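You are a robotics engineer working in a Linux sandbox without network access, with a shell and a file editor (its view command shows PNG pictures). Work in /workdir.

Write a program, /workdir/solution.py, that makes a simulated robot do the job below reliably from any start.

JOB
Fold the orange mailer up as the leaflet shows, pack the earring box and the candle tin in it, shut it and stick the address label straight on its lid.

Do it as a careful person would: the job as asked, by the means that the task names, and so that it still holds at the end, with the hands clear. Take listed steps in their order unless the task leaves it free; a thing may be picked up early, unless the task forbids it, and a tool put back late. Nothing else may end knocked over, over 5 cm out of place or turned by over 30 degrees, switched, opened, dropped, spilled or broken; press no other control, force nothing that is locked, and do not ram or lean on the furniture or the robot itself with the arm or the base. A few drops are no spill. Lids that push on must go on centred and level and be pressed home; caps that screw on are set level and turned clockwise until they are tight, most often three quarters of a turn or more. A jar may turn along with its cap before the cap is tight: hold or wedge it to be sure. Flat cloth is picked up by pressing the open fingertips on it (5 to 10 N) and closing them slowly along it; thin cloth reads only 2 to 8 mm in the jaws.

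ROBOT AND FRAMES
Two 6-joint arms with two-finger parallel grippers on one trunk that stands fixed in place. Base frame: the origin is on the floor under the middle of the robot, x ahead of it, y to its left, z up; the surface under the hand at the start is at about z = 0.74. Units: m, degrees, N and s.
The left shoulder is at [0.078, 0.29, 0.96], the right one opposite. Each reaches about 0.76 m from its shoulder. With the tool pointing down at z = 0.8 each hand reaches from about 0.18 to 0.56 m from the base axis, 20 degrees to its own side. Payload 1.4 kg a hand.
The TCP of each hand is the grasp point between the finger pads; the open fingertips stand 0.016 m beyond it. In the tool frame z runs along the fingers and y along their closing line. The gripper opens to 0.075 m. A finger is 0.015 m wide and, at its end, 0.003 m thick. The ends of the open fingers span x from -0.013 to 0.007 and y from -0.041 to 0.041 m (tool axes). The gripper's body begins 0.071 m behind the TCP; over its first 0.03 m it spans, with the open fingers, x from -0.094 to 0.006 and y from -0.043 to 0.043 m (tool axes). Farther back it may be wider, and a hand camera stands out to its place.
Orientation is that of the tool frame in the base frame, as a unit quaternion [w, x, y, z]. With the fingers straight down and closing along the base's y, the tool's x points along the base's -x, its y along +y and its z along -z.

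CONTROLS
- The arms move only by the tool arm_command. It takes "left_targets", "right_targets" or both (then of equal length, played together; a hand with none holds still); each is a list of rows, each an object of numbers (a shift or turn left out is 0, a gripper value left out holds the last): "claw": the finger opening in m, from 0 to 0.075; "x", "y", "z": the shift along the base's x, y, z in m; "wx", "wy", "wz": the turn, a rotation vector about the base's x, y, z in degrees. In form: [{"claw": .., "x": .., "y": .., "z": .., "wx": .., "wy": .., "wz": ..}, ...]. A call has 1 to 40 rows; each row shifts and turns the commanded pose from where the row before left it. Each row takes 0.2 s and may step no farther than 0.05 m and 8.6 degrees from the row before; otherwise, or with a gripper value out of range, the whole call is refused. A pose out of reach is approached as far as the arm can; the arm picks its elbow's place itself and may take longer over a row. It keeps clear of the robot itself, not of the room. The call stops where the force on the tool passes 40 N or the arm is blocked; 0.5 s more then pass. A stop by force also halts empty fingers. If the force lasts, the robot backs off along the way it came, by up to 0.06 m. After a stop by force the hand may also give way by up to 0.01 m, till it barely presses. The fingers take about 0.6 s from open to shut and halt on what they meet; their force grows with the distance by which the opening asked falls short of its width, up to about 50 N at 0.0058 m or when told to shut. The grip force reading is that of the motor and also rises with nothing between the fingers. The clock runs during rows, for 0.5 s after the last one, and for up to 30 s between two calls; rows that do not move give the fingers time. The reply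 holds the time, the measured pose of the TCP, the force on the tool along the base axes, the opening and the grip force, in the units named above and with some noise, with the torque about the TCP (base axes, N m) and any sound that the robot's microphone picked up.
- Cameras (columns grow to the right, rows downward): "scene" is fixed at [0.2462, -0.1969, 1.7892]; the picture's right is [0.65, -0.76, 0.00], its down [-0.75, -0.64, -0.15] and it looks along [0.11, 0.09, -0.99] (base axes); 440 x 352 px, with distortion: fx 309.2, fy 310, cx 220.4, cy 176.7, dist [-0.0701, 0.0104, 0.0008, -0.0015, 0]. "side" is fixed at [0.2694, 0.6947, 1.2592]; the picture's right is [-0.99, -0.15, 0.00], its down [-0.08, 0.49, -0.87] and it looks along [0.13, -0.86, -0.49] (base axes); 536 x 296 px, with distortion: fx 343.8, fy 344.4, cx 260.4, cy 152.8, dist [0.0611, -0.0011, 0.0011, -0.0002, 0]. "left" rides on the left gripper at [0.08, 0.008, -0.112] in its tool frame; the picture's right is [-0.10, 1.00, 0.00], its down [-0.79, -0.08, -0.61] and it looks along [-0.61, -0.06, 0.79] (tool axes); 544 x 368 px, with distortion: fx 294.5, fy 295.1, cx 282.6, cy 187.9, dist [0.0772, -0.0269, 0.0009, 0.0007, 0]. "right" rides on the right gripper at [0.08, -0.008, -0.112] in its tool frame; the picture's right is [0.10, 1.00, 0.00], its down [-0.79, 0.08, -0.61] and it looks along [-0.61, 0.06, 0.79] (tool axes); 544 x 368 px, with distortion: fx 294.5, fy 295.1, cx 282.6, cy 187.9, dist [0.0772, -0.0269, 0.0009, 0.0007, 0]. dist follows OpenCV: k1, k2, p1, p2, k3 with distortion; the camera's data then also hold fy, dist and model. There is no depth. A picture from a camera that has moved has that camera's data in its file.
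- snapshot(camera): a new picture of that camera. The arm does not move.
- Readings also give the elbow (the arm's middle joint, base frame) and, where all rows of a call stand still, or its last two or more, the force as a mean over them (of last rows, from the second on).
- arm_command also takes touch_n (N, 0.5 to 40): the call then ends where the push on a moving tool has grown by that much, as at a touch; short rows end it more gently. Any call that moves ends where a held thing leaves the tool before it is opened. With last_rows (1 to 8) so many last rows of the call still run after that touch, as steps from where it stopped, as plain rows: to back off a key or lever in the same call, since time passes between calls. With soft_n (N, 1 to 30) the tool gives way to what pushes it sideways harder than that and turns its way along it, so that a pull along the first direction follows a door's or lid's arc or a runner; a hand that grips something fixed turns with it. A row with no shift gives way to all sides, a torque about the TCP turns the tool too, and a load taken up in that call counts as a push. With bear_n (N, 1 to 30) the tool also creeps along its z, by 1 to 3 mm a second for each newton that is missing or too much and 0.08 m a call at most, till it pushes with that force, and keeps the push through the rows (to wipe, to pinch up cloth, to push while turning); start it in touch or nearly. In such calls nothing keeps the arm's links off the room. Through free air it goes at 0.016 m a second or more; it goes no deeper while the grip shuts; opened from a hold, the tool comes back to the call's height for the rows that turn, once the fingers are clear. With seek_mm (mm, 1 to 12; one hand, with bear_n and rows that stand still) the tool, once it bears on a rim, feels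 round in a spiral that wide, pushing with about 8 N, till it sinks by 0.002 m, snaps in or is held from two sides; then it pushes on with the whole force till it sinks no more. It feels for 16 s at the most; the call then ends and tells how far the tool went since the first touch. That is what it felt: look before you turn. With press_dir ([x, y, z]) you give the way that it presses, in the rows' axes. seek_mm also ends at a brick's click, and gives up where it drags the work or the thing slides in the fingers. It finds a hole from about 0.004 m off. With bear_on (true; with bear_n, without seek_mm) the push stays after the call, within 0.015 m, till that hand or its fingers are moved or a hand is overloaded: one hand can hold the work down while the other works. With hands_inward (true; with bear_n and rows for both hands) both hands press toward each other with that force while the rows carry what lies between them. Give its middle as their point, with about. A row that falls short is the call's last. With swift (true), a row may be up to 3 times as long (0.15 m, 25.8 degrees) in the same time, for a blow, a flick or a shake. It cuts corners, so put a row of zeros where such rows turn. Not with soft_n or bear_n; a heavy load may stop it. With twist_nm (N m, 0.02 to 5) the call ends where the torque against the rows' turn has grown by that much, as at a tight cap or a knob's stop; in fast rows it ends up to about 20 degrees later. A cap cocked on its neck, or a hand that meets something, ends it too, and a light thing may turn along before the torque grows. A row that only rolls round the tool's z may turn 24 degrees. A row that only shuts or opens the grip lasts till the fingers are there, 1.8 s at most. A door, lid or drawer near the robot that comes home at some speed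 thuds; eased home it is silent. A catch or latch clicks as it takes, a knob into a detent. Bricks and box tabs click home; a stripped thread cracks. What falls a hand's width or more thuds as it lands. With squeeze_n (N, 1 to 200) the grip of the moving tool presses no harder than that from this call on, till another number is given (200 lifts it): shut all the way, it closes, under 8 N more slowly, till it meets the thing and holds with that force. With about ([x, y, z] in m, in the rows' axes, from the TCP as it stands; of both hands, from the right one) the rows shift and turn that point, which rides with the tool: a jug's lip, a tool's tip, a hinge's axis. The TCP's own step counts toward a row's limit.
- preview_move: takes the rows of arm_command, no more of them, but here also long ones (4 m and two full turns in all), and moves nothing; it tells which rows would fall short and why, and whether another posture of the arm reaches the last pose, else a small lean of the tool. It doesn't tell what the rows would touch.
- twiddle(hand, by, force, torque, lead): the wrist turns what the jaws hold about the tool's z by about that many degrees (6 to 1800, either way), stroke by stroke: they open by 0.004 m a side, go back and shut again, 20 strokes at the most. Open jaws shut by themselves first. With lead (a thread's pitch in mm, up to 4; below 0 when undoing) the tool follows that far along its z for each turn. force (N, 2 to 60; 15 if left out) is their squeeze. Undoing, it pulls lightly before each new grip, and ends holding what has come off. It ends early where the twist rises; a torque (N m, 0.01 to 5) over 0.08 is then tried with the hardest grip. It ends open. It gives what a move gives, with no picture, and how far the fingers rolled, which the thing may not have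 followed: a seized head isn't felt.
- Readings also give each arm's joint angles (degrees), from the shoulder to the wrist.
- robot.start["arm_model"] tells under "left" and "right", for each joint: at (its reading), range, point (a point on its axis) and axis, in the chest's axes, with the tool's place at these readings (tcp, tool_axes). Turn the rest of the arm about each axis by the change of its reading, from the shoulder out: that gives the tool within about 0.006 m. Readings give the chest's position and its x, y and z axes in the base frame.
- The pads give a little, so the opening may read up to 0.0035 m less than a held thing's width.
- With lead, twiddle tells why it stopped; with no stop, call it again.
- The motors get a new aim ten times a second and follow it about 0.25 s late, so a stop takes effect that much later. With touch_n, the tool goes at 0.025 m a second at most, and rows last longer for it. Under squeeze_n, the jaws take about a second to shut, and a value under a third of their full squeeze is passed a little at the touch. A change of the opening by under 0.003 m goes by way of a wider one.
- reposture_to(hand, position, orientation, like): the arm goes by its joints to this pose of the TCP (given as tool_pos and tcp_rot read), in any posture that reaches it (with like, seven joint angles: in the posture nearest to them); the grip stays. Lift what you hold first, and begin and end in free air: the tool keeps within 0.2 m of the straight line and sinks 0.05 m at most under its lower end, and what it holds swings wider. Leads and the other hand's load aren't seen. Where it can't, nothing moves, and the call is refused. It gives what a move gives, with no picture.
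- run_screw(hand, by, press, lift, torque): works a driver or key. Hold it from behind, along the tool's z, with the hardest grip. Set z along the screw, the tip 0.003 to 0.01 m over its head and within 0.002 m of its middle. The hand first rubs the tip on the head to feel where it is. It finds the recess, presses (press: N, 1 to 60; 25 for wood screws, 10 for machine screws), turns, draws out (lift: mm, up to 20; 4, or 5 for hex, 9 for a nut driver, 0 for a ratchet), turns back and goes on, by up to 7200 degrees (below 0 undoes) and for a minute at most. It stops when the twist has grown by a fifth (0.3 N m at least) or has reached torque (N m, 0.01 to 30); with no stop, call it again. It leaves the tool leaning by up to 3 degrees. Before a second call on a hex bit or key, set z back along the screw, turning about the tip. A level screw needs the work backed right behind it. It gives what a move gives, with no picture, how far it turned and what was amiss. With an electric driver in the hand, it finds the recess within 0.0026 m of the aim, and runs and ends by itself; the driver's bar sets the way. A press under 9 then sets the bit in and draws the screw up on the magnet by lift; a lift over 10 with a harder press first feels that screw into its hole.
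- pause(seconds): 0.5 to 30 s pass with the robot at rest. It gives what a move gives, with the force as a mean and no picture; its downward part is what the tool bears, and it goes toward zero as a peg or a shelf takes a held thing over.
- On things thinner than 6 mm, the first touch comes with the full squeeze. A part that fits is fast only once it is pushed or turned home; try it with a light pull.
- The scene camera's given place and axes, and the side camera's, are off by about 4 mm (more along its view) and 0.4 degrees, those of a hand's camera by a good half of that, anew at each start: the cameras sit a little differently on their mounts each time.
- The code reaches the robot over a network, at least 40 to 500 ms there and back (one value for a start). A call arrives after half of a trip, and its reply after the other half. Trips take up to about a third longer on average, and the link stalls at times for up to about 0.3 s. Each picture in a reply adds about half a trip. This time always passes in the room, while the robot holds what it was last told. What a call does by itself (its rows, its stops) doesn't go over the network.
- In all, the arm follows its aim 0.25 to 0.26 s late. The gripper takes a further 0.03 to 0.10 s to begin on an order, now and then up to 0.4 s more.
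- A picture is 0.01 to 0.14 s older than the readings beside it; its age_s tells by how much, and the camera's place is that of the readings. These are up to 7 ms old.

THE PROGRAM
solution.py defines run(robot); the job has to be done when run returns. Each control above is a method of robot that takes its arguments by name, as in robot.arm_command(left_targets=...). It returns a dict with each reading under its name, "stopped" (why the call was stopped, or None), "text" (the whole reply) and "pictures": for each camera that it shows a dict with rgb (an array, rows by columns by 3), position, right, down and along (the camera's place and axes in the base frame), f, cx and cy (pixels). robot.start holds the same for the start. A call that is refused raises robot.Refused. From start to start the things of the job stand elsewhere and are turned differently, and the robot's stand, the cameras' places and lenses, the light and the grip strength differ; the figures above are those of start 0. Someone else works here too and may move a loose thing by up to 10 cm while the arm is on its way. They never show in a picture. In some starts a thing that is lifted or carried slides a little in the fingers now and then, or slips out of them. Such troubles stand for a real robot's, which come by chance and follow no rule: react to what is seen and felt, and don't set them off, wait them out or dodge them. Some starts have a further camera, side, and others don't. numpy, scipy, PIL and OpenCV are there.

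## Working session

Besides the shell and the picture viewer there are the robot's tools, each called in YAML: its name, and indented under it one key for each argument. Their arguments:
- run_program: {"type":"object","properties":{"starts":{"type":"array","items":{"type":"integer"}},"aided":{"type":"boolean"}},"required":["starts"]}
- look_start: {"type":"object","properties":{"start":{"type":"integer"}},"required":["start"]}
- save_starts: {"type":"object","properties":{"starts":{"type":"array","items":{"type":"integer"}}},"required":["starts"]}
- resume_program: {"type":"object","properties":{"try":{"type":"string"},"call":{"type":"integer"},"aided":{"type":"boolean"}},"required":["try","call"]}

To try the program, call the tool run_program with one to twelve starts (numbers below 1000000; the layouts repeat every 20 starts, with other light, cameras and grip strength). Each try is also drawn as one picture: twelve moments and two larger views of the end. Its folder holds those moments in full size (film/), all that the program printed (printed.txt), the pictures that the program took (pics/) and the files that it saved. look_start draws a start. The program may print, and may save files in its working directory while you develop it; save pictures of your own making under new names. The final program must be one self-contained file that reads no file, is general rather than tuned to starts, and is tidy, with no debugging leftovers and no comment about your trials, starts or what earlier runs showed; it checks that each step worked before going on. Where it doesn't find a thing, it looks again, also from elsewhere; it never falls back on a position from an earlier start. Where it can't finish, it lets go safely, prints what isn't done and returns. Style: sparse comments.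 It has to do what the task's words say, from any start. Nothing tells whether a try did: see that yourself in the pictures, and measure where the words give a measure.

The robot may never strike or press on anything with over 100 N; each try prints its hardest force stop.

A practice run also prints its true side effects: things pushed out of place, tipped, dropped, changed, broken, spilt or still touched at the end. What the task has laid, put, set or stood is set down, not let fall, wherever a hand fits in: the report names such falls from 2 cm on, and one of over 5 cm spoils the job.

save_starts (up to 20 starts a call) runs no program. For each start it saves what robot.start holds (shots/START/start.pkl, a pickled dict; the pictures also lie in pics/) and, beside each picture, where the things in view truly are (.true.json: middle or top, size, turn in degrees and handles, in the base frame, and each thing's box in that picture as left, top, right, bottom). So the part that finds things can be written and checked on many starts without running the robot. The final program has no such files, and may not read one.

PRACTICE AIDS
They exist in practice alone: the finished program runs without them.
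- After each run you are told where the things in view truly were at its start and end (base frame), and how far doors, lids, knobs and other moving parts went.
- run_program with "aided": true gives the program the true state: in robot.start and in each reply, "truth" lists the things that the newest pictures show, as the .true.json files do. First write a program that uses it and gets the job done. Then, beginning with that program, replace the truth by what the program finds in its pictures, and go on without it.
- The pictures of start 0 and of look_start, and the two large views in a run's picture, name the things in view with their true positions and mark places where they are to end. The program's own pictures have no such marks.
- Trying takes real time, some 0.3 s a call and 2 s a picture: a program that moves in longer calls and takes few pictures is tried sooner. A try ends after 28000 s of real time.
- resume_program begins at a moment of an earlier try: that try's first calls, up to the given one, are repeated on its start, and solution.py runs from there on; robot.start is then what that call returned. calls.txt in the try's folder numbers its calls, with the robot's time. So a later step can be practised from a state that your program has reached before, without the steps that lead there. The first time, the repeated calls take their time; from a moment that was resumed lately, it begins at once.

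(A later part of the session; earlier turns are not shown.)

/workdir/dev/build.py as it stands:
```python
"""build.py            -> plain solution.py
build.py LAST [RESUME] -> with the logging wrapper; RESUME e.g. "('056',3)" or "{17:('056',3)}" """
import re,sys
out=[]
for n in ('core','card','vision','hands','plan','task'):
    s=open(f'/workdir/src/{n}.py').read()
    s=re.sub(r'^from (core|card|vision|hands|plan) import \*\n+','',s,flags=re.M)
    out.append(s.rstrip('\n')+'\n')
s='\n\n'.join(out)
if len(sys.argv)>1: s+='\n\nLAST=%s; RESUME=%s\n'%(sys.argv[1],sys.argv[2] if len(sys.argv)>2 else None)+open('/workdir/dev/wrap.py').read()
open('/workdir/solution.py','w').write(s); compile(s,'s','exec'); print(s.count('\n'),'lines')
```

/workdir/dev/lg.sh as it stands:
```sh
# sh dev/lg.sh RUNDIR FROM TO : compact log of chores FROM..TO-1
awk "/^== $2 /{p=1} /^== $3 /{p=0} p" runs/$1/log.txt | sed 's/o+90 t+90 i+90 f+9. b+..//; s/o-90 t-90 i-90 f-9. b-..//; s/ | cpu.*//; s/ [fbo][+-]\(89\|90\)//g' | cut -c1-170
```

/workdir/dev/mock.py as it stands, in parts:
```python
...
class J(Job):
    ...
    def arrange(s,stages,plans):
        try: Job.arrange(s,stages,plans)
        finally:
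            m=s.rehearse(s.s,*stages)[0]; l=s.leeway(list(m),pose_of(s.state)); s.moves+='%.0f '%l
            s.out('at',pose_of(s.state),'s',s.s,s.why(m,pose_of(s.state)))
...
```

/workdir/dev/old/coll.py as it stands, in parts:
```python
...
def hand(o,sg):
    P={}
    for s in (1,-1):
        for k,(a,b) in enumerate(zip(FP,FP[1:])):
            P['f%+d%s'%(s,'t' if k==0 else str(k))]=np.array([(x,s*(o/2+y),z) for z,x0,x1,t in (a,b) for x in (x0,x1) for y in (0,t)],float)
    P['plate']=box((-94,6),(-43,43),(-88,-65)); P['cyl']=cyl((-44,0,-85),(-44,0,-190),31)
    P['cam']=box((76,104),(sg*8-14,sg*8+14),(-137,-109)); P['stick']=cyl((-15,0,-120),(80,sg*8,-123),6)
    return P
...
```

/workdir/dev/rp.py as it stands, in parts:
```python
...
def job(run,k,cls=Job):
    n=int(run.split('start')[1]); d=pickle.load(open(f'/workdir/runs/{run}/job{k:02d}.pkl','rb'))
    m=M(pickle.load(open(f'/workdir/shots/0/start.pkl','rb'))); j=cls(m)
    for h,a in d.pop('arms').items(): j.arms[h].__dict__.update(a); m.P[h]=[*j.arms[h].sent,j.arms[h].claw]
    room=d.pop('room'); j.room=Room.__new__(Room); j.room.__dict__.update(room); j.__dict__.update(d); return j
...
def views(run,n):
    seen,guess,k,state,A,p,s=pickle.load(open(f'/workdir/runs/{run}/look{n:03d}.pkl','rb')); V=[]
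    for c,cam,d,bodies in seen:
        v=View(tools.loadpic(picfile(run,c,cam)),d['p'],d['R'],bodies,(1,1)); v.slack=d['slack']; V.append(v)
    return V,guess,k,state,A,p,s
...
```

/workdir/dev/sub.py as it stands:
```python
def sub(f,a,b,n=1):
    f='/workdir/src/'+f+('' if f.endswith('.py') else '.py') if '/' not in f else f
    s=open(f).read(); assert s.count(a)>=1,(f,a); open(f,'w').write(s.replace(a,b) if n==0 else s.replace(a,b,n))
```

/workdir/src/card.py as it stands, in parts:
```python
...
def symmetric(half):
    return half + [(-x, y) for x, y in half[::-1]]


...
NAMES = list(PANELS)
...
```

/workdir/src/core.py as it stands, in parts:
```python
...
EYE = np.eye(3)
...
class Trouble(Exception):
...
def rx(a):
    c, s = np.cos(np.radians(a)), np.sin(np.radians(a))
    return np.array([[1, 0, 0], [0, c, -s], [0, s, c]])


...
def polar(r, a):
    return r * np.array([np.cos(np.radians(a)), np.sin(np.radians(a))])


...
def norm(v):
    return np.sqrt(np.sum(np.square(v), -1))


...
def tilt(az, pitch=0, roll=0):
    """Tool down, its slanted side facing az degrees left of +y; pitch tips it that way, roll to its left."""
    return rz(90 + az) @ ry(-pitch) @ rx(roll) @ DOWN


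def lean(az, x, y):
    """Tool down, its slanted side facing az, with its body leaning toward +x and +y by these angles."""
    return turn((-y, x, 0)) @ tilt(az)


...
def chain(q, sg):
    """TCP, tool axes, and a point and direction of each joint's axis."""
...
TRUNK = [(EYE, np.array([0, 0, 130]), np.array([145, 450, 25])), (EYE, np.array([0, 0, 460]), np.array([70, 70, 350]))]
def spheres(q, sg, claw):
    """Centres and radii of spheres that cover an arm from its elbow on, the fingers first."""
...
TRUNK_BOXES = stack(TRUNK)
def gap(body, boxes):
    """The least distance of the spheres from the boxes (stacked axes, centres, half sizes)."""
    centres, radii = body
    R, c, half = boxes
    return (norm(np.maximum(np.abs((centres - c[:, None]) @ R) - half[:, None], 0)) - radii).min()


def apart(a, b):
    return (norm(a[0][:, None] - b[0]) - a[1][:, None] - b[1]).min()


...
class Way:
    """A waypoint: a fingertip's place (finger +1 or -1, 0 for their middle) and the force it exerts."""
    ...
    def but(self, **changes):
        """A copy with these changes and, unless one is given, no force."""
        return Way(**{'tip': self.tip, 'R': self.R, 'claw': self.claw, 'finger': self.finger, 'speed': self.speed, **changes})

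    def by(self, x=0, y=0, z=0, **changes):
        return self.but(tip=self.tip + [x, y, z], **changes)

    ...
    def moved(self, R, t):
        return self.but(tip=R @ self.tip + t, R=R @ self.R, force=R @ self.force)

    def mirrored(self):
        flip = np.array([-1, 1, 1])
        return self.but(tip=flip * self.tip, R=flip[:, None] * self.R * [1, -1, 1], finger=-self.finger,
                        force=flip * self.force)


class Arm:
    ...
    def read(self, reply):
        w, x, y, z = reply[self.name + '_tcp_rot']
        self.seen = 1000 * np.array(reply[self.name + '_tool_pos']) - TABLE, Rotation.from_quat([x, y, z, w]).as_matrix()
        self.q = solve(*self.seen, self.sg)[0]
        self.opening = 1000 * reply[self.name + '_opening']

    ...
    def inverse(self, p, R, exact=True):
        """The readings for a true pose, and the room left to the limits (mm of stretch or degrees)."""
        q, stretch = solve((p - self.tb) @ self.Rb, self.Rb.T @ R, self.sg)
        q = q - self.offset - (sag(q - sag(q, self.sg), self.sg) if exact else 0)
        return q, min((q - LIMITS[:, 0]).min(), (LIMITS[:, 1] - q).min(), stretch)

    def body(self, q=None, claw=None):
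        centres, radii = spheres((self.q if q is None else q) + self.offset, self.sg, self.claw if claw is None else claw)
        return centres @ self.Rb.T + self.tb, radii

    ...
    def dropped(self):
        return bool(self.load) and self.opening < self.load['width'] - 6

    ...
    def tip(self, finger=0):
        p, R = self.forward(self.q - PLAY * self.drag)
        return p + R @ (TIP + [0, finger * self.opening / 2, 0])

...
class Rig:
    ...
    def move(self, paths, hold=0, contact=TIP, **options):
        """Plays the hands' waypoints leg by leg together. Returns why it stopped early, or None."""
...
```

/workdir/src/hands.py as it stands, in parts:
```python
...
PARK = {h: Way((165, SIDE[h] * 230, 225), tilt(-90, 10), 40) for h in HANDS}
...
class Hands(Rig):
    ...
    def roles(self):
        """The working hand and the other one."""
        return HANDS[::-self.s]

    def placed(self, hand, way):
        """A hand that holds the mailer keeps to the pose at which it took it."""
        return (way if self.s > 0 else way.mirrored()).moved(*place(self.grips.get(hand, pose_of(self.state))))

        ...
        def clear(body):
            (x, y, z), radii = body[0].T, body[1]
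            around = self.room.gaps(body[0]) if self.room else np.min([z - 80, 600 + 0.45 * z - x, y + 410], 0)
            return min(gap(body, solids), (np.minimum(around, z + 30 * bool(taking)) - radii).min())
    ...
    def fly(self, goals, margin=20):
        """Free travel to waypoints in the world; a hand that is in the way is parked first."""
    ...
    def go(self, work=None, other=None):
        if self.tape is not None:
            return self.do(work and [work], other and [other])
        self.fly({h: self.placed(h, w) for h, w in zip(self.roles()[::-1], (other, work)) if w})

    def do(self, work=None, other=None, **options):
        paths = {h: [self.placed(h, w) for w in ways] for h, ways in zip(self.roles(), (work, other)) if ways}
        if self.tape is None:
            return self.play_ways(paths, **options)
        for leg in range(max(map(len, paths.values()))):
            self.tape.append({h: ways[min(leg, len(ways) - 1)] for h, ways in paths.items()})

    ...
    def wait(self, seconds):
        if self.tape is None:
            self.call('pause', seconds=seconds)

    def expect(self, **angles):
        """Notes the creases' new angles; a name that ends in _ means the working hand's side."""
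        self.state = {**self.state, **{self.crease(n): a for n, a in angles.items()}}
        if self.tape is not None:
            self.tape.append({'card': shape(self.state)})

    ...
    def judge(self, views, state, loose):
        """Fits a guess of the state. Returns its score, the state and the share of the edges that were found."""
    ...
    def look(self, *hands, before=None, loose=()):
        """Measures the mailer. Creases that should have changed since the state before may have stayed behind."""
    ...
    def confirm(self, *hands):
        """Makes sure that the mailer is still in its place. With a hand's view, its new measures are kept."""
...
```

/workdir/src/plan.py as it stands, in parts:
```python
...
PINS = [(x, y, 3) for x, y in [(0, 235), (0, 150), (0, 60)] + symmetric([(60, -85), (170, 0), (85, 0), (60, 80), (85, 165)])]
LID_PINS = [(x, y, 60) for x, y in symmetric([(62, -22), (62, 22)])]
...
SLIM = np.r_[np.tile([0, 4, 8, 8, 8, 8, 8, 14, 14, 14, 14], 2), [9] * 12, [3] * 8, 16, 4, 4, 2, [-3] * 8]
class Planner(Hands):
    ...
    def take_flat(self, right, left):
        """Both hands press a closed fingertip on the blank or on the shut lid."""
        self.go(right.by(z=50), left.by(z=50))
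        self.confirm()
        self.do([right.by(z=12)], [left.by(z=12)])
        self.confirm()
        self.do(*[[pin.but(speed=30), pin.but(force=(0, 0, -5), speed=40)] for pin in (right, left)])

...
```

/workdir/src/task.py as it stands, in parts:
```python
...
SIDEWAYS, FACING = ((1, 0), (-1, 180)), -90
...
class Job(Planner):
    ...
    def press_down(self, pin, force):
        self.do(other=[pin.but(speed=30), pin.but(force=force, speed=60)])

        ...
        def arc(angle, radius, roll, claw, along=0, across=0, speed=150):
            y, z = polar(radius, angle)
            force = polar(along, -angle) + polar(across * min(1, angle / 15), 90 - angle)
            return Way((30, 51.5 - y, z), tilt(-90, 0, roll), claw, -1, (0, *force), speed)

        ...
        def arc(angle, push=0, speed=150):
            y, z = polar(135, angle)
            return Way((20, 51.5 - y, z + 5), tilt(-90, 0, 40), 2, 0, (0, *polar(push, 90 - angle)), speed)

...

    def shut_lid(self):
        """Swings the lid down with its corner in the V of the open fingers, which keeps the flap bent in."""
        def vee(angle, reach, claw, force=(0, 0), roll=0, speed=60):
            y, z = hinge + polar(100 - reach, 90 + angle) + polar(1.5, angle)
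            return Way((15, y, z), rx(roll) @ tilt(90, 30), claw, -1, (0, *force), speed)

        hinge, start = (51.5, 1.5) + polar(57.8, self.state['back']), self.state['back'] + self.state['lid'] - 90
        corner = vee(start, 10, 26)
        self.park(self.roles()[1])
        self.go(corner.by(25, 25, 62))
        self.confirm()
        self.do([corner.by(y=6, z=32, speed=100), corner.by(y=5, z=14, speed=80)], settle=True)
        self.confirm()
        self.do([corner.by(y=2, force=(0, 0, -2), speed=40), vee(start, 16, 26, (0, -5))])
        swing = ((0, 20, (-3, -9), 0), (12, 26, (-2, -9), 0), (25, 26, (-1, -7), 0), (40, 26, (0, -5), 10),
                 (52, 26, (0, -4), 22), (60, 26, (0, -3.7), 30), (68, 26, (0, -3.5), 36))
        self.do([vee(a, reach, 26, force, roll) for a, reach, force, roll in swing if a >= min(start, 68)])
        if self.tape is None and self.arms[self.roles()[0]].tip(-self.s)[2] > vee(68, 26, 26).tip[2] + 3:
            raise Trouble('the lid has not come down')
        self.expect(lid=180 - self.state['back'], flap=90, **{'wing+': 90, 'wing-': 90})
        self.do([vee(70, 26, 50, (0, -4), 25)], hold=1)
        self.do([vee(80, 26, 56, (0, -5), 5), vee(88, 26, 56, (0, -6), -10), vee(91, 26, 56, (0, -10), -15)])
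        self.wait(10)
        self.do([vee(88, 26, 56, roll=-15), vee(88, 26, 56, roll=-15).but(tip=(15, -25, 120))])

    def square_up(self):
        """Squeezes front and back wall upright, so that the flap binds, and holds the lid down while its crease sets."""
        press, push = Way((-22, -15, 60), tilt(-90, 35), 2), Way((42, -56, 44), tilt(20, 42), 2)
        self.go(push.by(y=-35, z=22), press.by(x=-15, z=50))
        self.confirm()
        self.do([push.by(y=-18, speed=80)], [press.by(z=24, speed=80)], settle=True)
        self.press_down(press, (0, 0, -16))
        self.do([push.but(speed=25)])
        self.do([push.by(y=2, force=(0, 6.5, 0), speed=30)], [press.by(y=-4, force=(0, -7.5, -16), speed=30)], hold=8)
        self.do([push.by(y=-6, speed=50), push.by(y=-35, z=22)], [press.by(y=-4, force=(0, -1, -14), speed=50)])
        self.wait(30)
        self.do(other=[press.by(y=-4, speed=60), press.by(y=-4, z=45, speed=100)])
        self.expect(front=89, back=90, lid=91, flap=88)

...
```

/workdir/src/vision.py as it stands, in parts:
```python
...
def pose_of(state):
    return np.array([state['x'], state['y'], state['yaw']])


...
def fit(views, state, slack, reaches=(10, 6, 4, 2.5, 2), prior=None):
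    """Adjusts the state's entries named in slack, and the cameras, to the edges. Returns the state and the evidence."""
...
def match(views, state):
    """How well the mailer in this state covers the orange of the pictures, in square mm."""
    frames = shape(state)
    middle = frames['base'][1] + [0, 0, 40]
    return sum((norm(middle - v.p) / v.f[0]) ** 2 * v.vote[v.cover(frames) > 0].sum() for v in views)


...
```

```bash
cd /workdir; cat dev/mock.py; cat > /tmp/a.py <<'E'
import sys; sys.path.insert(0,'dev')
from rp import *
j=job('074_start36',3)
def tf(right,left):
    if j.tape is None:
        for h,w in (('right',right),('left',left)):
            w=j.placed(h,w); a=j.arms[h]; q,room=a.inverse(w.p,w.R); b=a.body(q,2)
            print(h,w.tip,q,room,gap(b,TRUNK_BOXES)); J=chain(q,a.sg)[2]; print(J)
        raise SystemExit
    return Job.take_flat(j,right,left)
j.take_flat=tf; j.look=lambda *a,**k:None
j.arrange([j.fold_front],SIDEWAYS)
E
python /tmp/a.py
```

```text
import sys,pickle,time,traceback; sys.path.insert(0,'/workdir/src'); sys.path.insert(0,'/workdir/dev')
from task import *
import plan,tools,hands
np.set_printoptions(suppress=True,precision=0,linewidth=200)
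class M:
    class Refused(Exception): pass
    def __init__(s,d): s.start=d; s.P={h:[*Arm(h,d).seen,75] for h in HANDS}; s.t=0; s.n=0; s.w=2.2
    def reply(s):
        r={'stopped':None,'text':'click'}; s.n+=1
        for h,(p,R,c) in s.P.items():
            x,y,z,w=Rotation.from_matrix(R).as_quat(); r.update({h+'_tool_pos':(p+TABLE)/1000,h+'_tcp_rot':[w,x,y,z],h+'_opening':max(c,s.w)/1000})
        return r
    def arm_command(s,**k):
        for h in HANDS:
            for r in k.get(h+'_targets',()):
                p,R,c=s.P[h]; s.P[h]=[p+1000*np.array([r['x'],r['y'],r['z']]),turn([r['wx'],r['wy'],r['wz']])@R,r['claw']*1000]
                q,room=solve(*s.P[h][:2],SIDE[h])
                if min(room,(q-LIMITS[:,0]).min(),(LIMITS[:,1]-q).min())<0: s.bad=getattr(s,'bad',0)+1
        s.t+=.2*max(len(k.get(h+'_targets',())) for h in HANDS)+.8
        return s.reply()
    def pause(s,seconds): s.t+=seconds; return s.reply()
class J(Job):
    def survey(s):
        n=s.n; T=tools.truth(n); P=lambda k:np.array([*np.array(T[k]['centre'][:2])*1000,T[k]['yaw']])
        s.state=posed(FLAT,P('orange mailer')); s.things={k:P(k) for k in (BOX,TIN,LABEL)}
        pic=s.robot.start['pictures']['scene']
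        s.room=Room([View(pic,*camera_of(pic),[a.body() for a in s.arms.values()],(1,1))],[],s.state,s.things)
        s.room.front=FRONT.get(n,s.room.front); s.fly(PARK)
        s.out('room',s.room.front,s.room.right,pose_of(s.state))
    def out(s,*a):
        if V: print('   ',*a)
    def look(s,*h,**k): s.pics+=(1+len(h))*(s.tape is None)
    def confirm(s,*h): s.pics+=s.tape is None
    def view(s,*a): s.pics+=1
    def label_skew(s): return 0
    def lid_gap(s): return 0
    def label_turn(s,jaws): return 0
    def take_label(s,jaws): s.arms['right'].load=dict(ahead=50,radius=40,width=0)
    def settle(s,*a,**k): pass
    def seek(s,name,views=()):
        if name not in s.things: s.things[name]=np.r_[s.last[:2],0]
    def pick(s,name,hand,way,width):
        plan.find=lambda *a:(s.things[name],2); pw=s.play_ways
        def f(p,**k):
            if k.get('squeeze_n')==20: s.robot.w=width
            pw(p,**k)
        s.play_ways=f; s.out('pick',name,s.things[name],hand,round(s.ease(hand,way,name))); Job.pick(s,name,hand,way,width); del s.play_ways; s.moves+='p'
    def put(s,name,hand,way): s.out('put',way.tip); Job.put(s,name,hand,way); s.robot.w=2.2; s.last=way.tip
    def shove(s,path):
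        Job.shove(s,path); s.out('shove',path[0],'->',pose_of(s.state),'of',path[-1]); s.moves+='s'
    def why(s,moments,pose):
        R,t=place(pose); r=min((m,k,j) for k,mo in enumerate(moments) for j,m in enumerate(s.margins(mo,R,t)))
        return '%.0f #%d.%d/%d %s'%(*r,len(moments),{h[0]:w.tip.round().astype(int).tolist() for h,w in moments[r[1]][0].items()} if r[0]<ENOUGH else '')
    def arrange(s,stages,plans):
        try: Job.arrange(s,stages,plans)
        finally:
            m=s.rehearse(s.s,*stages)[0]; l=s.leeway(list(m),pose_of(s.state)); s.moves+='%.0f '%l
            s.out('at',pose_of(s.state),'s',s.s,s.why(m,pose_of(s.state)))
    def play_ways(s,p,settle=False,**k): Job.play_ways(s,p,**k)
    def recover(s,t): raise RuntimeError(t)
FRONT={}
V='-v' in sys.argv
if __name__=='__main__':
  for n in [int(a) for a in sys.argv[1:] if a.isdigit()]:
    m=M(pickle.load(open(f'/workdir/shots/{n}/start.pkl','rb'))); j=J(m); j.n=n; j.pics=0; j.moves=''; t0=time.process_time()
    try:
        for name,f in j.chores():
            if V: print(name)
            f()
    except RuntimeError as e: print('FAIL',name,e)
    print(n,'front %d'%j.room.front,j.moves,'| t %.0f calls %d pics %d cpu %.0f bad %d'%(m.t,m.n,j.pics,time.process_time()-t0,getattr(m,'bad',0)),flush=True)
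right [262.4 113.6   3. ] [65.2 50.5 82.2 33.4 93.  16.1] 54.644877786793224 21.405519105880614
[[  60.  -300.   220.9]
 [  68.4 -281.8  220.9]
 [ 153.9  -96.8  388.7]
 [ 246.4  103.5  266. ]
 [ 253.9  119.7  193.8]
 [ 253.9  119.7  193.8]]
left [424.7 164.1   3. ] [ 19.8  44.1  95.8  36.6  87.1 -15.7] 51.38753529685916 163.46900704346672
[[ 60.  300.  220.9]
 [ 78.8 293.2 220.9]
 [251.8 230.9 410.3]
 [443.2 161.9 260.8]
 [447.4 160.4 186.6]
 [447.4 160.4 186.6]]
```

```bash
cd /workdir
cat > /tmp/a.py <<'E'
import sys; sys.path.insert(0,'dev')
from rp import *
q=np.array([65.2,50.5,82.2,33.4,93,16.1]); c,r=spheres(q,-1,2)
for b in TRUNK:
    g=norm(np.maximum(np.abs(c-b[1])-b[2],0))-r; k=np.argsort(g)[:3]; print(k,g[k],c[k])
E
python /tmp/a.py; grep -B3 -A3 "83 None" runs/072_start16/log.txt | cut -c1-200
```

```text
[42 41 40] [ 4.4 38.8 51.6] [[174.4  30.7 119.2]
 [193.8  52.7 125.6]
 [206.6  67.3 130.5]]
[48 49 50] [50.1 61.3 76.7] [[153.8 -96.9 388.8]
 [169.3 -63.5 368.4]
 [184.7 -30.1 348. ]]
    80 r(-85 0 15) e(1 2 1) F(0 2 1) o1.3 l(85 -0 15) e(-0 -1 -1) F(1 0 1) o2.2 | (3 4 0) 
  LOOK 81 (367 61 117) ob  | true (3 4 0)  | cpu 0.2
    82 r(-85 0 3) e(1 2 1) F(0 -1 7) o1.3 l(85 -0 3) e(-1 -1 2) F(0 0 10) o2.2 | (3 4 0) 
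  ! 83 None right hand out of reach, approached as far as the arm can: row 36 (row 36: the arm would meet the robot's body; short by 0.005 m and 2.0 degrees)
  ! 86 None right hand out of reach, approached as far as the arm can: row 1 (row 1: the arm would meet the robot's body; short by 0.011 m and 3.0 degrees)
  ! 89 None right hand out of reach, approached as far as the arm can: row 1 (row 1: the arm would meet the robot's body; short by 0.016 m and 4.0 degrees)
  ! 92 None right hand out of reach, approached as far as the arm can: row 1 (row 1: the arm would meet the robot's body; short by 0.016 m and 5.0 degrees)
```

View /workdir/runs/074_start36/film.png

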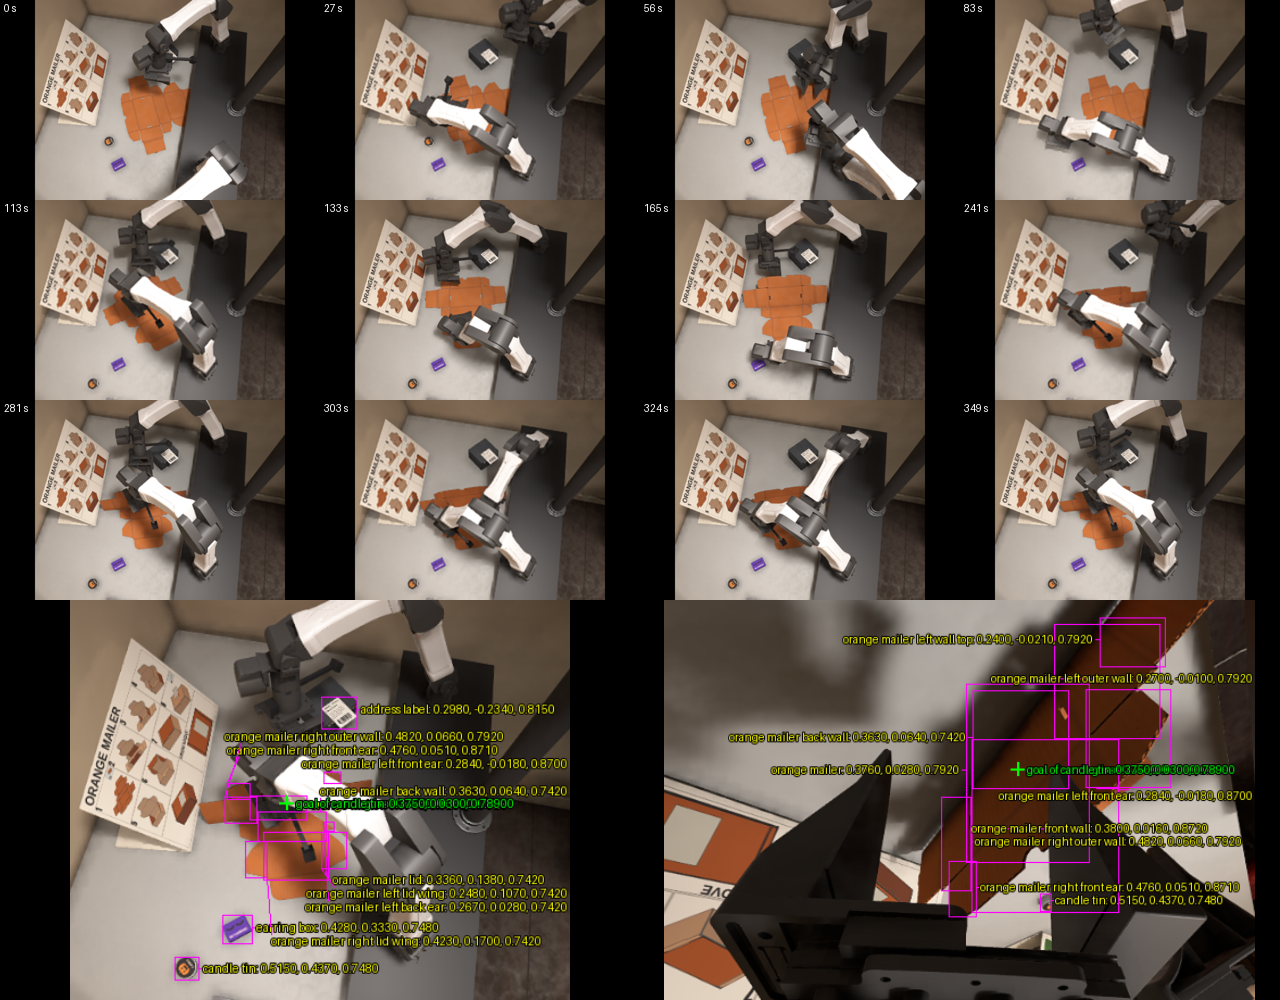

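```bash
cd /workdir; cat > /tmp/a.py <<'E'
import sys; sys.path.insert(0,'dev')
from rp import *
j=job('074_start25',4); j.s=1
V,guess,k,state,A,p,s=views('074_start25',182)
print({n:round(guess[n]) for n in NAMES[1:] if abs(guess[n])>3},{n:round(k['before'][n]) for n in NAMES[1:] if abs(k['before'][n])>3})
loose=['front','back','front ear+','back ear+']
for base in (guess,state):
  for e in (0,25,48,70,90,100):
    sc,st,sh=j.judge(V,{**base,'front ear+':e},loose)
    ev=fit([copy.copy(v) for v in V],st,dict(x=2,y=2,yaw=1),(2,))[1]
    print(e,round(sc),round(sh,2),{n:round(st[n]) for n in loose},ev['found']['front ear+'],ev['sought']['front ear+'],round(match(V,st)/100))
E
python /tmp/a.py
```

```text
{'front': 68, 'back': 66, 'front ear+': 90, 'back ear+': 88} {'front': 60, 'back': 74}
0 1725 0.8 {'front': 61, 'back': 68, 'front ear+': 19, 'back ear+': 87} 6 24 1283
25 1734 0.8 {'front': 61, 'back': 68, 'front ear+': 24, 'back ear+': 86} 4 21 1285
48 1767 0.82 {'front': 61, 'back': 68, 'front ear+': 52, 'back ear+': 86} 16 24 1291
70 1768 0.81 {'front': 61, 'back': 68, 'front ear+': 72, 'back ear+': 86} 14 30 1291
90 1760 0.79 {'front': 61, 'back': 68, 'front ear+': 92, 'back ear+': 86} 12 40 1292
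100 1768 0.81 {'front': 61, 'back': 68, 'front ear+': 95, 'back ear+': 86} 12 32 1292
0 1757 0.81 {'front': 61, 'back': 68, 'front ear+': 19, 'back ear+': 86} 5 25 1291
25 1762 0.82 {'front': 61, 'back': 68, 'front ear+': 26, 'back ear+': 86} 5 21 1293
48 1797 0.83 {'front': 61, 'back': 68, 'front ear+': 51, 'back ear+': 86} 14 24 1298
70 1795 0.82 {'front': 61, 'back': 68, 'front ear+': 72, 'back ear+': 85} 14 30 1299
90 1793 0.81 {'front': 61, 'back': 68, 'front ear+': 91, 'back ear+': 86} 12 39 1300
100 1797 0.82 {'front': 61, 'back': 68, 'front ear+': 96, 'back ear+': 86} 12 31 1300
```

```bash
cd /workdir; cat > /tmp/a.py <<'E'
import sys; sys.path.insert(0,'dev')
from rp import *
rows=[]
for run in sorted(d[5:] for d in glob.glob('runs/074_*')):
    j=job(run,1)
    for f in sorted(glob.glob(f'runs/{run}/look*.pkl')):
        n=int(f[-7:-4]); V,guess,k,state,A,p,s=views(run,n)
        st,ev=fit([copy.copy(v) for v in V],state,dict(x=2,y=2,yaw=1),(3,2))
        fo,so=sum(ev['found'].values()),sum(ev['sought'].values())
        rows.append((round(fo/(so+30),2),run[9:],n,len(V),int(fo),int(so),round(norm(pose_of(state)[:2]-pose_of(guess)[:2]),1)))
rows.sort(); print(len(rows))
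for r in rows[:25]: print(*r)
E
OMP_NUM_THREADS=1 python /tmp/a.py
```

```text
443
0.3 22 601 1 32 75 0.0
0.55 26 555 1 36 36 1.2
0.56 25 87 1 111 169 0.4
0.57 25 85 1 109 162 0.6
0.58 22 140 1 122 181 0.7
0.59 20 252 2 380 613 4.8
0.61 22 95 1 130 182 0.2
0.63 21 87 1 151 208 1.1
0.64 20 596 1 152 206 1.3
0.64 21 99 1 152 207 1.3
0.64 22 91 1 144 194 0.2
0.64 22 108 3 561 841 1.4
0.65 21 77 1 151 202 0.2
0.65 21 89 1 150 202 1.1
0.66 21 101 1 152 200 1.9
0.66 21 111 1 156 206 2.1
0.66 22 79 1 156 207 0.6
0.66 24 108 1 141 183 0.5
0.66 25 114 3 565 831 2.1
0.67 21 75 1 157 206 0.3
0.67 21 127 1 144 186 2.5
0.67 21 329 2 357 505 5.1
0.67 22 81 1 159 209 0.6
0.67 22 363 1 178 236 2.2
0.67 34 83 1 146 189 0.5
```

```bash
cd /workdir; cat dev/sub.py; cat > /tmp/e.py <<'E'
import sys; sys.path.insert(0,'dev')
from sub import sub
# guard on commanded postures
sub('plan','''            postures.append([(joints, arm.sg, way.claw) for joints in (q, pushed)[:1 + (pushed is not q)]])
        # the robot keeps its arms apart by their commanded postures
        for pair in product(*postures) if len(ways) == 2 else ():
            yield apart(*[(centres, radii - SLIM) for centres, radii in starmap(spheres, pair)]) + 5
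''','''            # the robot guards itself by its commanded postures
            postures.append([spheres(joints, arm.sg, way.claw) for joints in (q, pushed)[:1 + (pushed is not q)]])
            yield min(gap(body, TRUNK_BOXES) for body in postures[-1]) - 4
        for pair in product(*postures) if len(ways) == 2 else ():
            yield apart(*[(centres, radii - SLIM) for centres, radii in pair]) + 5
''')
sub('core','islice, product, starmap','islice, product')
sub('plan','LID_PINS = [(x, y, 60) for x, y in symmetric([(62, -22), (62, 22)])]','WALL_TOP = Way((77.5, -8, 60), tilt(0, 10, 40), 2)')
sub('plan','"""Both hands press a closed fingertip on the blank or on the shut lid."""','"""Both hands press a closed fingertip on the blank or on the side walls."""')
sub('plan','''        shut = self.state['lid'] > 40
        if not self.state['on_back'] and not shut:
''','''        if self.state['lid'] > 15 and self.locked:
            return [(1, 0, partial(self.take_flat, *[WALL_TOP.but(R=tilt(az * s, pitch, 35)).moved(EYE, (0, 0, 0)) if s > 0 else
                                                     WALL_TOP.but(R=tilt(az * s, pitch, 35)).mirrored() for s in (1, -1)]))
                    for az in (-30, 0, 30) for pitch in (5, 25)]
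        if not self.state['on_back']:
''')
sub('plan','''            return [(1, 0, partial(self.take_flat, *[WALL_TOP.but(R=tilt(az * s, pitch, 35)).moved(EYE, (0, 0, 0)) if s > 0 else
                                                     WALL_TOP.but(R=tilt(az * s, pitch, 35)).mirrored() for s in (1, -1)]))
                    for az in (-30, 0, 30) for pitch in (5, 25)]
''','''            tops = [WALL_TOP.but(R=lean(az, 32, y)) for az in (-40, 0, 40) for y in (-30, -5)]
            return [(1, 0, partial(self.take_flat, right, left.mirrored())) for right in tops for left in tops]
''')
sub('plan',"pins = LID_PINS if shut else [spot for spot in PINS if self.state['back'] < 12 or spot[1] > 140]","pins = [spot for spot in PINS if self.state['back'] < 12 or spot[1] > 140]")
# looks
sub('hands','''            best = max((self.judge(views, guess, loose) for guess in guesses), key=first)
''','''            best = max((self.judge(views, guess, loose) for guess in guesses), key=first)
            best = max(best, self.judge(views, best[1], loose), key=first) if changed else best
''')
sub('hands','''        known = self.state
        self.look(*hands)
''','''        known = self.state
        try:
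            self.look(*hands)
        except Trouble:
            # a mailer that the fixed camera finds nowhere lies hidden under the hands
            if hands:
                raise
''')
sub('hands','min(clear(body), apart(body, other) + 10) > margin','min(clear(body), apart(body, other)) > margin')
sub('hands','''            self.fly({h: PARK[h] for h in hands})''','''            self.fly({h: PARK[h].but(claw=0) if self.arms[h].load else PARK[h] for h in hands})''')
sub('hands','''                if arm.load and arm.load['width'] and not arm.dropped():
''','''                if arm.load and not arm.load['width']:
                    # the label would cling to an opened finger, so it is kept
                    self.move({hand: [here.by(z=max(110 - here.tip[2], 10))]})
                    continue
                if arm.load and not arm.dropped():
''')
sub('task','''        self.confirm()
        self.do([arc(dip - 2, speed=20)]''','''        self.confirm()
        self.arms['right'].load = None
        self.do([arc(dip - 2, speed=20)]''')
sub('task','''        self.arms['right'].load = None
        self.do([arc(6, claw=12)], hold=3)''','''        self.do([arc(6, claw=12)], hold=3)''')
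E
python /tmp/e.py; grep -n "load" src/task.py
```

```text
def sub(f,a,b,n=1):
    f='/workdir/src/'+f+('' if f.endswith('.py') else '.py') if '/' not in f else f
    s=open(f).read(); assert s.count(a)>=1,(f,a); open(f,'w').write(s.replace(a,b) if n==0 else s.replace(a,b,n))
419:        self.arms['right'].load = dict(ahead=50, radius=40, width=0)
446:        self.arms['right'].load = None
459:                if not arm.load:
468:                if isinstance(trouble, Moved) and arm.load:
473:                if not arm.load and self.label_skew() is not None:
```

```bash
cd /workdir; cat > /tmp/e.py <<'E'
import re
s=open('src/task.py').read()
a=s.index('    def shut_lid(self):'); b=s.index('    def square_up(self):')
s=s[:a]+'''    def shut_lid(self):
        """Swings the lid down with its corner in the V of the open fingers, which keeps the flap bent in."""
        def vee(angle, reach, claw, force=(0, 0), roll=0, speed=60):
            y, z = hinge + polar(100 - reach, 90 + angle) + polar(1.5, angle)
            return Way((0, y, z), rx(roll) @ tilt(90, 30), claw, -1, (0, *force), speed)

        (hand, holder), top = self.roles(), WALL_TOP.mirrored()
        self.go(other=top.by(z=45))
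        self.confirm(holder)
        self.do(other=[top.by(z=10, speed=80)], settle=True)
        self.grips[holder] = pose_of(self.state)
        self.press_down(top, (0, 0, -15))
        hinge, start = (51.5, 1.5) + polar(57.8, self.state['back']), self.state['back'] + self.state['lid'] - 90
        corner = vee(start, 10, 26)
        self.go(corner.by(25, 25, 62))
        self.confirm(holder)
        self.do([corner.by(y=6, z=32, speed=100), corner.by(y=5, z=20, speed=80)], settle=True)
        self.do([corner.by(y=2, force=(0, 0, -2), speed=40), vee(start, 16, 26, (0, -6))])
        swing = ((0, 18, (-0.5, -8), 0), (12, 21, (0.5, -8), 0), (25, 24, (2, -6.5), 0), (40, 26, (2.3, -5), 10),
                 (52, 26, (2.3, -4), 22), (60, 26, (2.3, -3.5), 30), (68, 26, (2, -3), 36))
        for a, reach, force, roll in swing:
            if a >= min(start, 68):
                self.do([vee(a, reach, 26, force, roll)])
        self.expect(lid=165 - self.state['back'], flap=100, **{'wing+': 90, 'wing-': 90})
        self.do([vee(70, 26, 50, (0, -4), 25)], hold=1)
        self.look(holder, before=dict(self.state, flap=70), loose=('lid',))
        if self.state['flap'] < 82:
            raise Trouble('the tuck flap has not gone in')
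        self.do(other=[top.but(speed=60), top.by(x=-25, z=35)])
        self.grips = {}
        self.do([vee(80, 26, 56, (0, -5), 5), vee(88, 26, 56, (0, -6), -10), vee(91, 26, 56, (0, -10), -15)])
        self.wait(10)
        self.do([vee(88, 26, 56, roll=-15), vee(88, 26, 56, roll=-15).but(tip=(0, -25, 120))])
        self.expect(lid=178 - self.state['back'], flap=90)

'''+s[b:]
open('src/task.py','w').write(s)
E
python /tmp/e.py; OMP_NUM_THREADS=1 python dev/mock.py 6 16 19 1 4 2>&1 | cut -c1-200; python dev/build.py 15 "('074',15)"
```

```text
6 front 207 pps30 30 30 s25 s24 s22 23 30 30 27 p27 ps30 30 s30 s19 19 29  | t 855 calls 359 pics 115 cpu 15 bad 0
16 front 168 ss17 21 17 s19 s24 s11 s30 30 30 30 p30 ps30 30 s30 s18 18 20  | t 865 calls 354 pics 122 cpu 19 bad 0
19 front 210 ppss30 30 30 ps11 s27 s-1 s30 30 30 30 p30 ps28 24 s29 s20 20 28  | t 929 calls 388 pics 125 cpu 19 bad 0
1 front 324 pss30 30 30 s23 s25 s13 s30 30 30 30 p30 ps29 s23 s30 s16 16 17  | t 901 calls 379 pics 127 cpu 16 bad 0
4 front 327 ppss30 30 30 s24 24 28 26 30 30 30 p30 p21 29 25 s19 19 29  | t 809 calls 329 pics 104 cpu 11 bad 0
2313 lines
```

resume_program:
  try: "074_start26"
  call: 514
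  aided: true

```text
start 26: the program ran to its end; ended at 1099 s after 50 calls; force stops 0; side effects: none; picture: runs/075_start26/film.png
truly, at the start (base frame, m): orange mailer middle [0.348, 0.02, 0.741], turned -101.0 degrees; earring box middle [0.346, 0.303, 0.748], turned 72.0 degrees; orange mailer inside top [0.351, 0.02, 0.743], turned -101.0 degrees; candle tin middle [0.46, 0.278, 0.748], turned 61.0 degrees; address label middle [0.534, -0.235, 0.815], turned -52.0 degrees; orange mailer right front ear middle [0.251, -0.066, 0.741], turned to -0.0 degrees (shut 90.0, open 0.0); orange mailer left inner wall middle [0.38, 0.194, 0.741], turned to -0.0 degrees (shut 90.0, open 0.0); orange mailer left wall top middle [0.374, 0.163, 0.741], turned to -0.0 degrees (shut 90.0, open 0.0); orange mailer right outer wall middle [0.327, -0.09, 0.741], turned to -0.0 degrees (shut 90.0, open 0.0); orange mailer front wall middle [0.269, 0.035, 0.741], turned to 0.0 degrees (shut 90.0, open 0.0); orange mailer left outer wall middle [0.368, 0.131, 0.741], turned to -0.0 degrees (shut 90.0, open 0.0); orange mailer left front ear middle [0.289, 0.135, 0.741], turned to -0.0 degrees (shut 90.0, open 0.0); orange mailer right wall top middle [0.321, -0.122, 0.741], turned to -0.0 degrees (shut 90.0, open 0.0); orange mailer right inner wall middle [0.315, -0.153, 0.741], turned to -0.0 degrees (shut 90.0, open 0.0); orange mailer right back ear middle [0.406, -0.095, 0.741], turned to 0.0 degrees (shut 90.0, open 0.0); orange mailer left back ear middle [0.444, 0.106, 0.741], turned to 0.0 degrees (shut 90.0, open 0.0)
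truly, at the end (base frame, m): orange mailer middle [0.399, 0.016, 0.741], turned -61.0 degrees; earring box middle [0.41, -0.014, 0.751], turned 28.0 degrees; orange mailer inside top [0.402, 0.017, 0.743], turned -61.0 degrees; candle tin middle [0.379, 0.039, 0.751], turned 96.0 degrees; address label middle [0.534, -0.235, 0.815], turned -52.0 degrees; orange mailer left wall top middle [0.36, 0.086, 0.799], turned to 93.5 degrees (shut 90.0, open 0.0); orange mailer left lid wing middle [0.368, 0.08, 0.778], turned to 92.2 degrees (shut 90.0, open 0.0); orange mailer right wall top middle [0.437, -0.055, 0.799], turned to 93.0 degrees (shut 90.0, open 0.0); orange mailer left inner wall middle [0.362, 0.082, 0.771], turned to 85.8 degrees (shut 90.0, open 0.0); orange mailer left outer wall middle [0.358, 0.089, 0.771], turned to 89.5 degrees (shut 90.0, open 0.0); orange mailer left back ear middle [0.387, 0.1, 0.77], turned to 89.4 degrees (shut 90.0, open 0.0); orange mailer right front ear middle [0.41, -0.07, 0.771], turned to 89.4 degrees (shut 90.0, open 0.0); orange mailer lid middle [0.403, 0.018, 0.799], turned to 93.3 degrees (shut 90.0, open 0.0); orange mailer left front ear middle [0.332, 0.07, 0.771], turned to 89.4 degrees (shut 90.0, open 0.0); orange mailer right lid wing middle [0.435, -0.041, 0.779], turned to 102.4 degrees (shut 90.0, open 0.0); orange mailer tuck flap middle [0.357, -0.007, 0.774], turned to 85.3 degrees (shut 90.0, open 0.0)
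truly, parts that move: orange mailer right front ear turns from 90 (shut) to 0 (open) degrees: -0 at the start, -0 to 159.8 on the way, 89.4 at the end; orange mailer left inner wall turns from 90 (shut) to 0 (open) degrees: -0 at the start, -0 to 92.8 on the way, 85.8 at the end; orange mailer left wall top turns from 90 (shut) to 0 (open) degrees: -0 at the start, -0.1 to 98.3 on the way, 93.5 at the end; orange mailer right outer wall turns from 90 (shut) to 0 (open) degrees: -0 at the start, -0.3 to 90.6 on the way, 89.5 at the end; orange mailer front wall turns from 90 (shut) to 0 (open) degrees: 0 at the start, 0 to 105.8 on the way, 84.8 at the end; orange mailer left outer wall turns from 90 (shut) to 0 (open) degrees: -0 at the start, -0.5 to 90.4 on the way, 89.5 at the end; orange mailer left front ear turns from 90 (shut) to 0 (open) degrees: -0 at the start, -0 to 161.6 on the way, 89.4 at the end; orange mailer right wall top turns from 90 (shut) to 0 (open) degrees: -0 at the start, -0 to 94.3 on the way, 93 at the end
reached the end
```

```bash
cd /workdir; sh dev/lg.sh 075_start26 15 16 | cut -c1-200
```

```text
== 15 shutting the lid call 514 t 1007 cpu 1
  SHOVE 514 (432 41 -89) (400 20 -60)
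  LOOK 517 (431 35 -89)  F89 B83 T69  w+104  w-93 | true (-4 3 -0) F90 B84 T70 t+93 t-94 i-86 w-92
    520 l(-44 -52 32) e(1 -0 0) F(-0 -0 1) o34.1 | (2 2 0) 
    521 l(-44 -52 32) e(-0 -0 1) F(-1 -4 1) o27.9 | (2 2 0) 
    522 l(-44 -52 32) e(-0 0 1) F(0 -2 -0) o2.2 | (2 2 0) L-1
    523 l(7 -99 32) e(2 -0 1) F(-0 2 0) o2.2 | (26 -29 28) 
    524 l(-44 -57 32) e(2 -2 1) F(1 1 -2) o26.5 | (7 -0 -1) 
    525 l(-55 -60 85) e(-0 -1 -0) F(-0 1 -1) o26.5 | (7 -0 -1) 
  LOOK 531 l r (400 16 -61)  F90 B84 T70  w+102  w-93 | true (4 2 -0) F90 T70 t+93 w+102 t-94 i-86 w-92
  AT 531 (400 16 -61) s -1 leeway 16
  LOOK 534 r (400 16 -61)  F92 B84 T70  w+101  w-92 | true (3 1 0) F90 B85 T70 t+93 i+86 w+102 w-92
    537 r(78 -8 70) e(0 0 -1) F(0 -0 0) o1.8 | (3 1 0) 
    538 r(78 -8 60) e(1 1 1) F(-0 2 13) o1.1 | (3 1 0) t+93
  LOOK 541 r (400 16 -61)  F93 B84 T71  w+100  w-92 | true (3 2 -0) F90 B85 T70 t+93 i+86 w+102 w-92
    544 l(-0 73 168) e(-0 1 -0) F(0 -1 2) o26.6 | (3 2 -0) T88
    545 l(-0 68 142) e(-0 -6 7)r(-2 -1 -0) F(-2 -1 14) o26.7 | (3 2 -0) L6 T116
    546 l(0 59 141) e(-1 -13 1)r(-3 -0 -1) F(-1 -2 9) o26.7 | (3 2 -0) L16
    547 l(-0 43 137) e(-1 -7 2)r(-2 -0 -1) F(0 -2 8) o26.5 | (3 2 -0) L23
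    548 l(-0 27 128) e(-1 3 7) F(-1 -1 9) o26.9 | (3 2 -0) L28
    549 l(0 11 117) e(-1 1 7) F(0 -3 8) o26.4 | (3 2 -0) L44
    550 l(-0 0 106) e(-0 -4 1) F(-0 -3 6) o26.3 | (3 2 -0) L60
    551 l(0 -6 97) e(-0 -5 -3) F(2 -4 4) o26.6 | (3 2 -0) L72
    552 l(-0 -11 88) e(0 -4 -3) F(0 -4 5) o26.6 | (3 2 -0) L79
    553 l(0 -12 86) e(-3 4 -3) F(-0 0 1) o50.3 | (3 2 -0) F87 T95 t-94
  LOOK 555 r (398 16 -61)  F91 B85 L79 T97  w+90  w-90 | true (4 3 0) F87 L77 T95 t+93 i+86 w+102 t-94 w-92
    556 r(103 -6 95) e(-5 -1 3) F(0 -1 -2) o1.8 | (4 3 0) i+86
    557 l(-0 -16 59) e(-6 8 1)r(2 1 1) F(-2 -0 13) o55.8 | (0 1 0) L96 T83 i-86
    559 l(-0 -25 120) e(-3 2 -5) F(1 -0 -2) o56.1 | (0 1 0) 
  LOOK 564 l r (396 18 -61)  F89 B88 L96 T80  w+90  w-90 | true (3 1 0) L93 T85 t+93 w+102 t-94 i-86 w-92
END 564 1097.5
```

```bash
cd /workdir; python - <<'E'
s=open('solution.py').read()
s=s.replace("return Way((0, y, z), rx(roll) @ tilt(90, 30)","return Way((0, y-7, z+2), rx(roll) @ tilt(90, 30)").replace("WALL_TOP = Way((77.5,","WALL_TOP = Way((73.5,")
open('solution.py','w').write(s)
E
```

```text
(no output)
```

resume_program:
  try: "074_start26"
  call: 514
  aided: true

```text
start 26: the program ran to its end; ended at 1180 s after 99 calls; force stops 0; side effects: none; picture: runs/076_start26/film.png
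truly, at the start (base frame, m): orange mailer middle [0.348, 0.02, 0.741], turned -101.0 degrees; earring box middle [0.346, 0.303, 0.748], turned 72.0 degrees; orange mailer inside top [0.351, 0.02, 0.743], turned -101.0 degrees; candle tin middle [0.46, 0.278, 0.748], turned 61.0 degrees; address label middle [0.534, -0.235, 0.815], turned -52.0 degrees; orange mailer right front ear middle [0.251, -0.066, 0.741], turned to -0.0 degrees (shut 90.0, open 0.0); orange mailer left inner wall middle [0.38, 0.194, 0.741], turned to -0.0 degrees (shut 90.0, open 0.0); orange mailer left wall top middle [0.374, 0.163, 0.741], turned to -0.0 degrees (shut 90.0, open 0.0); orange mailer right outer wall middle [0.327, -0.09, 0.741], turned to -0.0 degrees (shut 90.0, open 0.0); orange mailer front wall middle [0.269, 0.035, 0.741], turned to 0.0 degrees (shut 90.0, open 0.0); orange mailer left outer wall middle [0.368, 0.131, 0.741], turned to -0.0 degrees (shut 90.0, open 0.0); orange mailer left front ear middle [0.289, 0.135, 0.741], turned to -0.0 degrees (shut 90.0, open 0.0); orange mailer right wall top middle [0.321, -0.122, 0.741], turned to -0.0 degrees (shut 90.0, open 0.0); orange mailer right inner wall middle [0.315, -0.153, 0.741], turned to -0.0 degrees (shut 90.0, open 0.0); orange mailer right back ear middle [0.406, -0.095, 0.741], turned to 0.0 degrees (shut 90.0, open 0.0); orange mailer left back ear middle [0.444, 0.106, 0.741], turned to 0.0 degrees (shut 90.0, open 0.0)
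truly, at the end (base frame, m): orange mailer middle [0.406, 0.028, 0.741], turned -66.0 degrees; earring box middle [0.415, -0.003, 0.751], turned 24.0 degrees; address label middle [0.534, -0.235, 0.815], turned -52.0 degrees; orange mailer left wall top middle [0.374, 0.101, 0.799], turned to 93.3 degrees (shut 90.0, open 0.0); orange mailer right wall top middle [0.439, -0.046, 0.799], turned to 93.9 degrees (shut 90.0, open 0.0); orange mailer left lid wing middle [0.382, 0.095, 0.779], turned to 92.1 degrees (shut 90.0, open 0.0); orange mailer right front ear middle [0.41, -0.058, 0.771], turned to 89.4 degrees (shut 90.0, open 0.0); orange mailer left inner wall middle [0.375, 0.098, 0.771], turned to 86.0 degrees (shut 90.0, open 0.0); orange mailer left outer wall middle [0.373, 0.104, 0.771], turned to 89.5 degrees (shut 90.0, open 0.0); orange mailer left back ear middle [0.402, 0.113, 0.77], turned to 89.4 degrees (shut 90.0, open 0.0); orange mailer lid middle [0.411, 0.03, 0.8], turned to 93.1 degrees (shut 90.0, open 0.0); orange mailer right lid wing middle [0.438, -0.032, 0.779], turned to 102.4 degrees (shut 90.0, open 0.0); orange mailer left front ear middle [0.345, 0.088, 0.771], turned to 89.4 degrees (shut 90.0, open 0.0); orange mailer right inner wall middle [0.437, -0.042, 0.771], turned to 85.3 degrees (shut 90.0, open 0.0); orange mailer right outer wall middle [0.44, -0.049, 0.771], turned to 89.5 degrees (shut 90.0, open 0.0); orange mailer tuck flap middle [0.363, 0.009, 0.775], turned to 85.3 degrees (shut 90.0, open 0.0)
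truly, parts that move: orange mailer right front ear turns from 90 (shut) to 0 (open) degrees: -0 at the start, -0 to 90.1 on the way, 89.4 at the end; orange mailer left inner wall turns from 90 (shut) to 0 (open) degrees: -0 at the start, -0 to 86 on the way, 86 at the end; orange mailer left wall top turns from 90 (shut) to 0 (open) degrees: -0 at the start, -0 to 93.7 on the way, 93.3 at the end; orange mailer right outer wall turns from 90 (shut) to 0 (open) degrees: -0 at the start, -0 to 90.5 on the way, 89.5 at the end; orange mailer front wall turns from 90 (shut) to 0 (open) degrees: 0 at the start, 0 to 90 on the way, 84.7 at the end; orange mailer left outer wall turns from 90 (shut) to 0 (open) degrees: -0 at the start, -0 to 90.1 on the way, 89.5 at the end; orange mailer left front ear turns from 90 (shut) to 0 (open) degrees: -0 at the start, -0 to 89.4 on the way, 89.4 at the end; orange mailer right wall top turns from 90 (shut) to 0 (open) degrees: -0 at the start, -0 to 94.2 on the way, 93.9 at the end
the tuck flap has not gone in
reached the end
```

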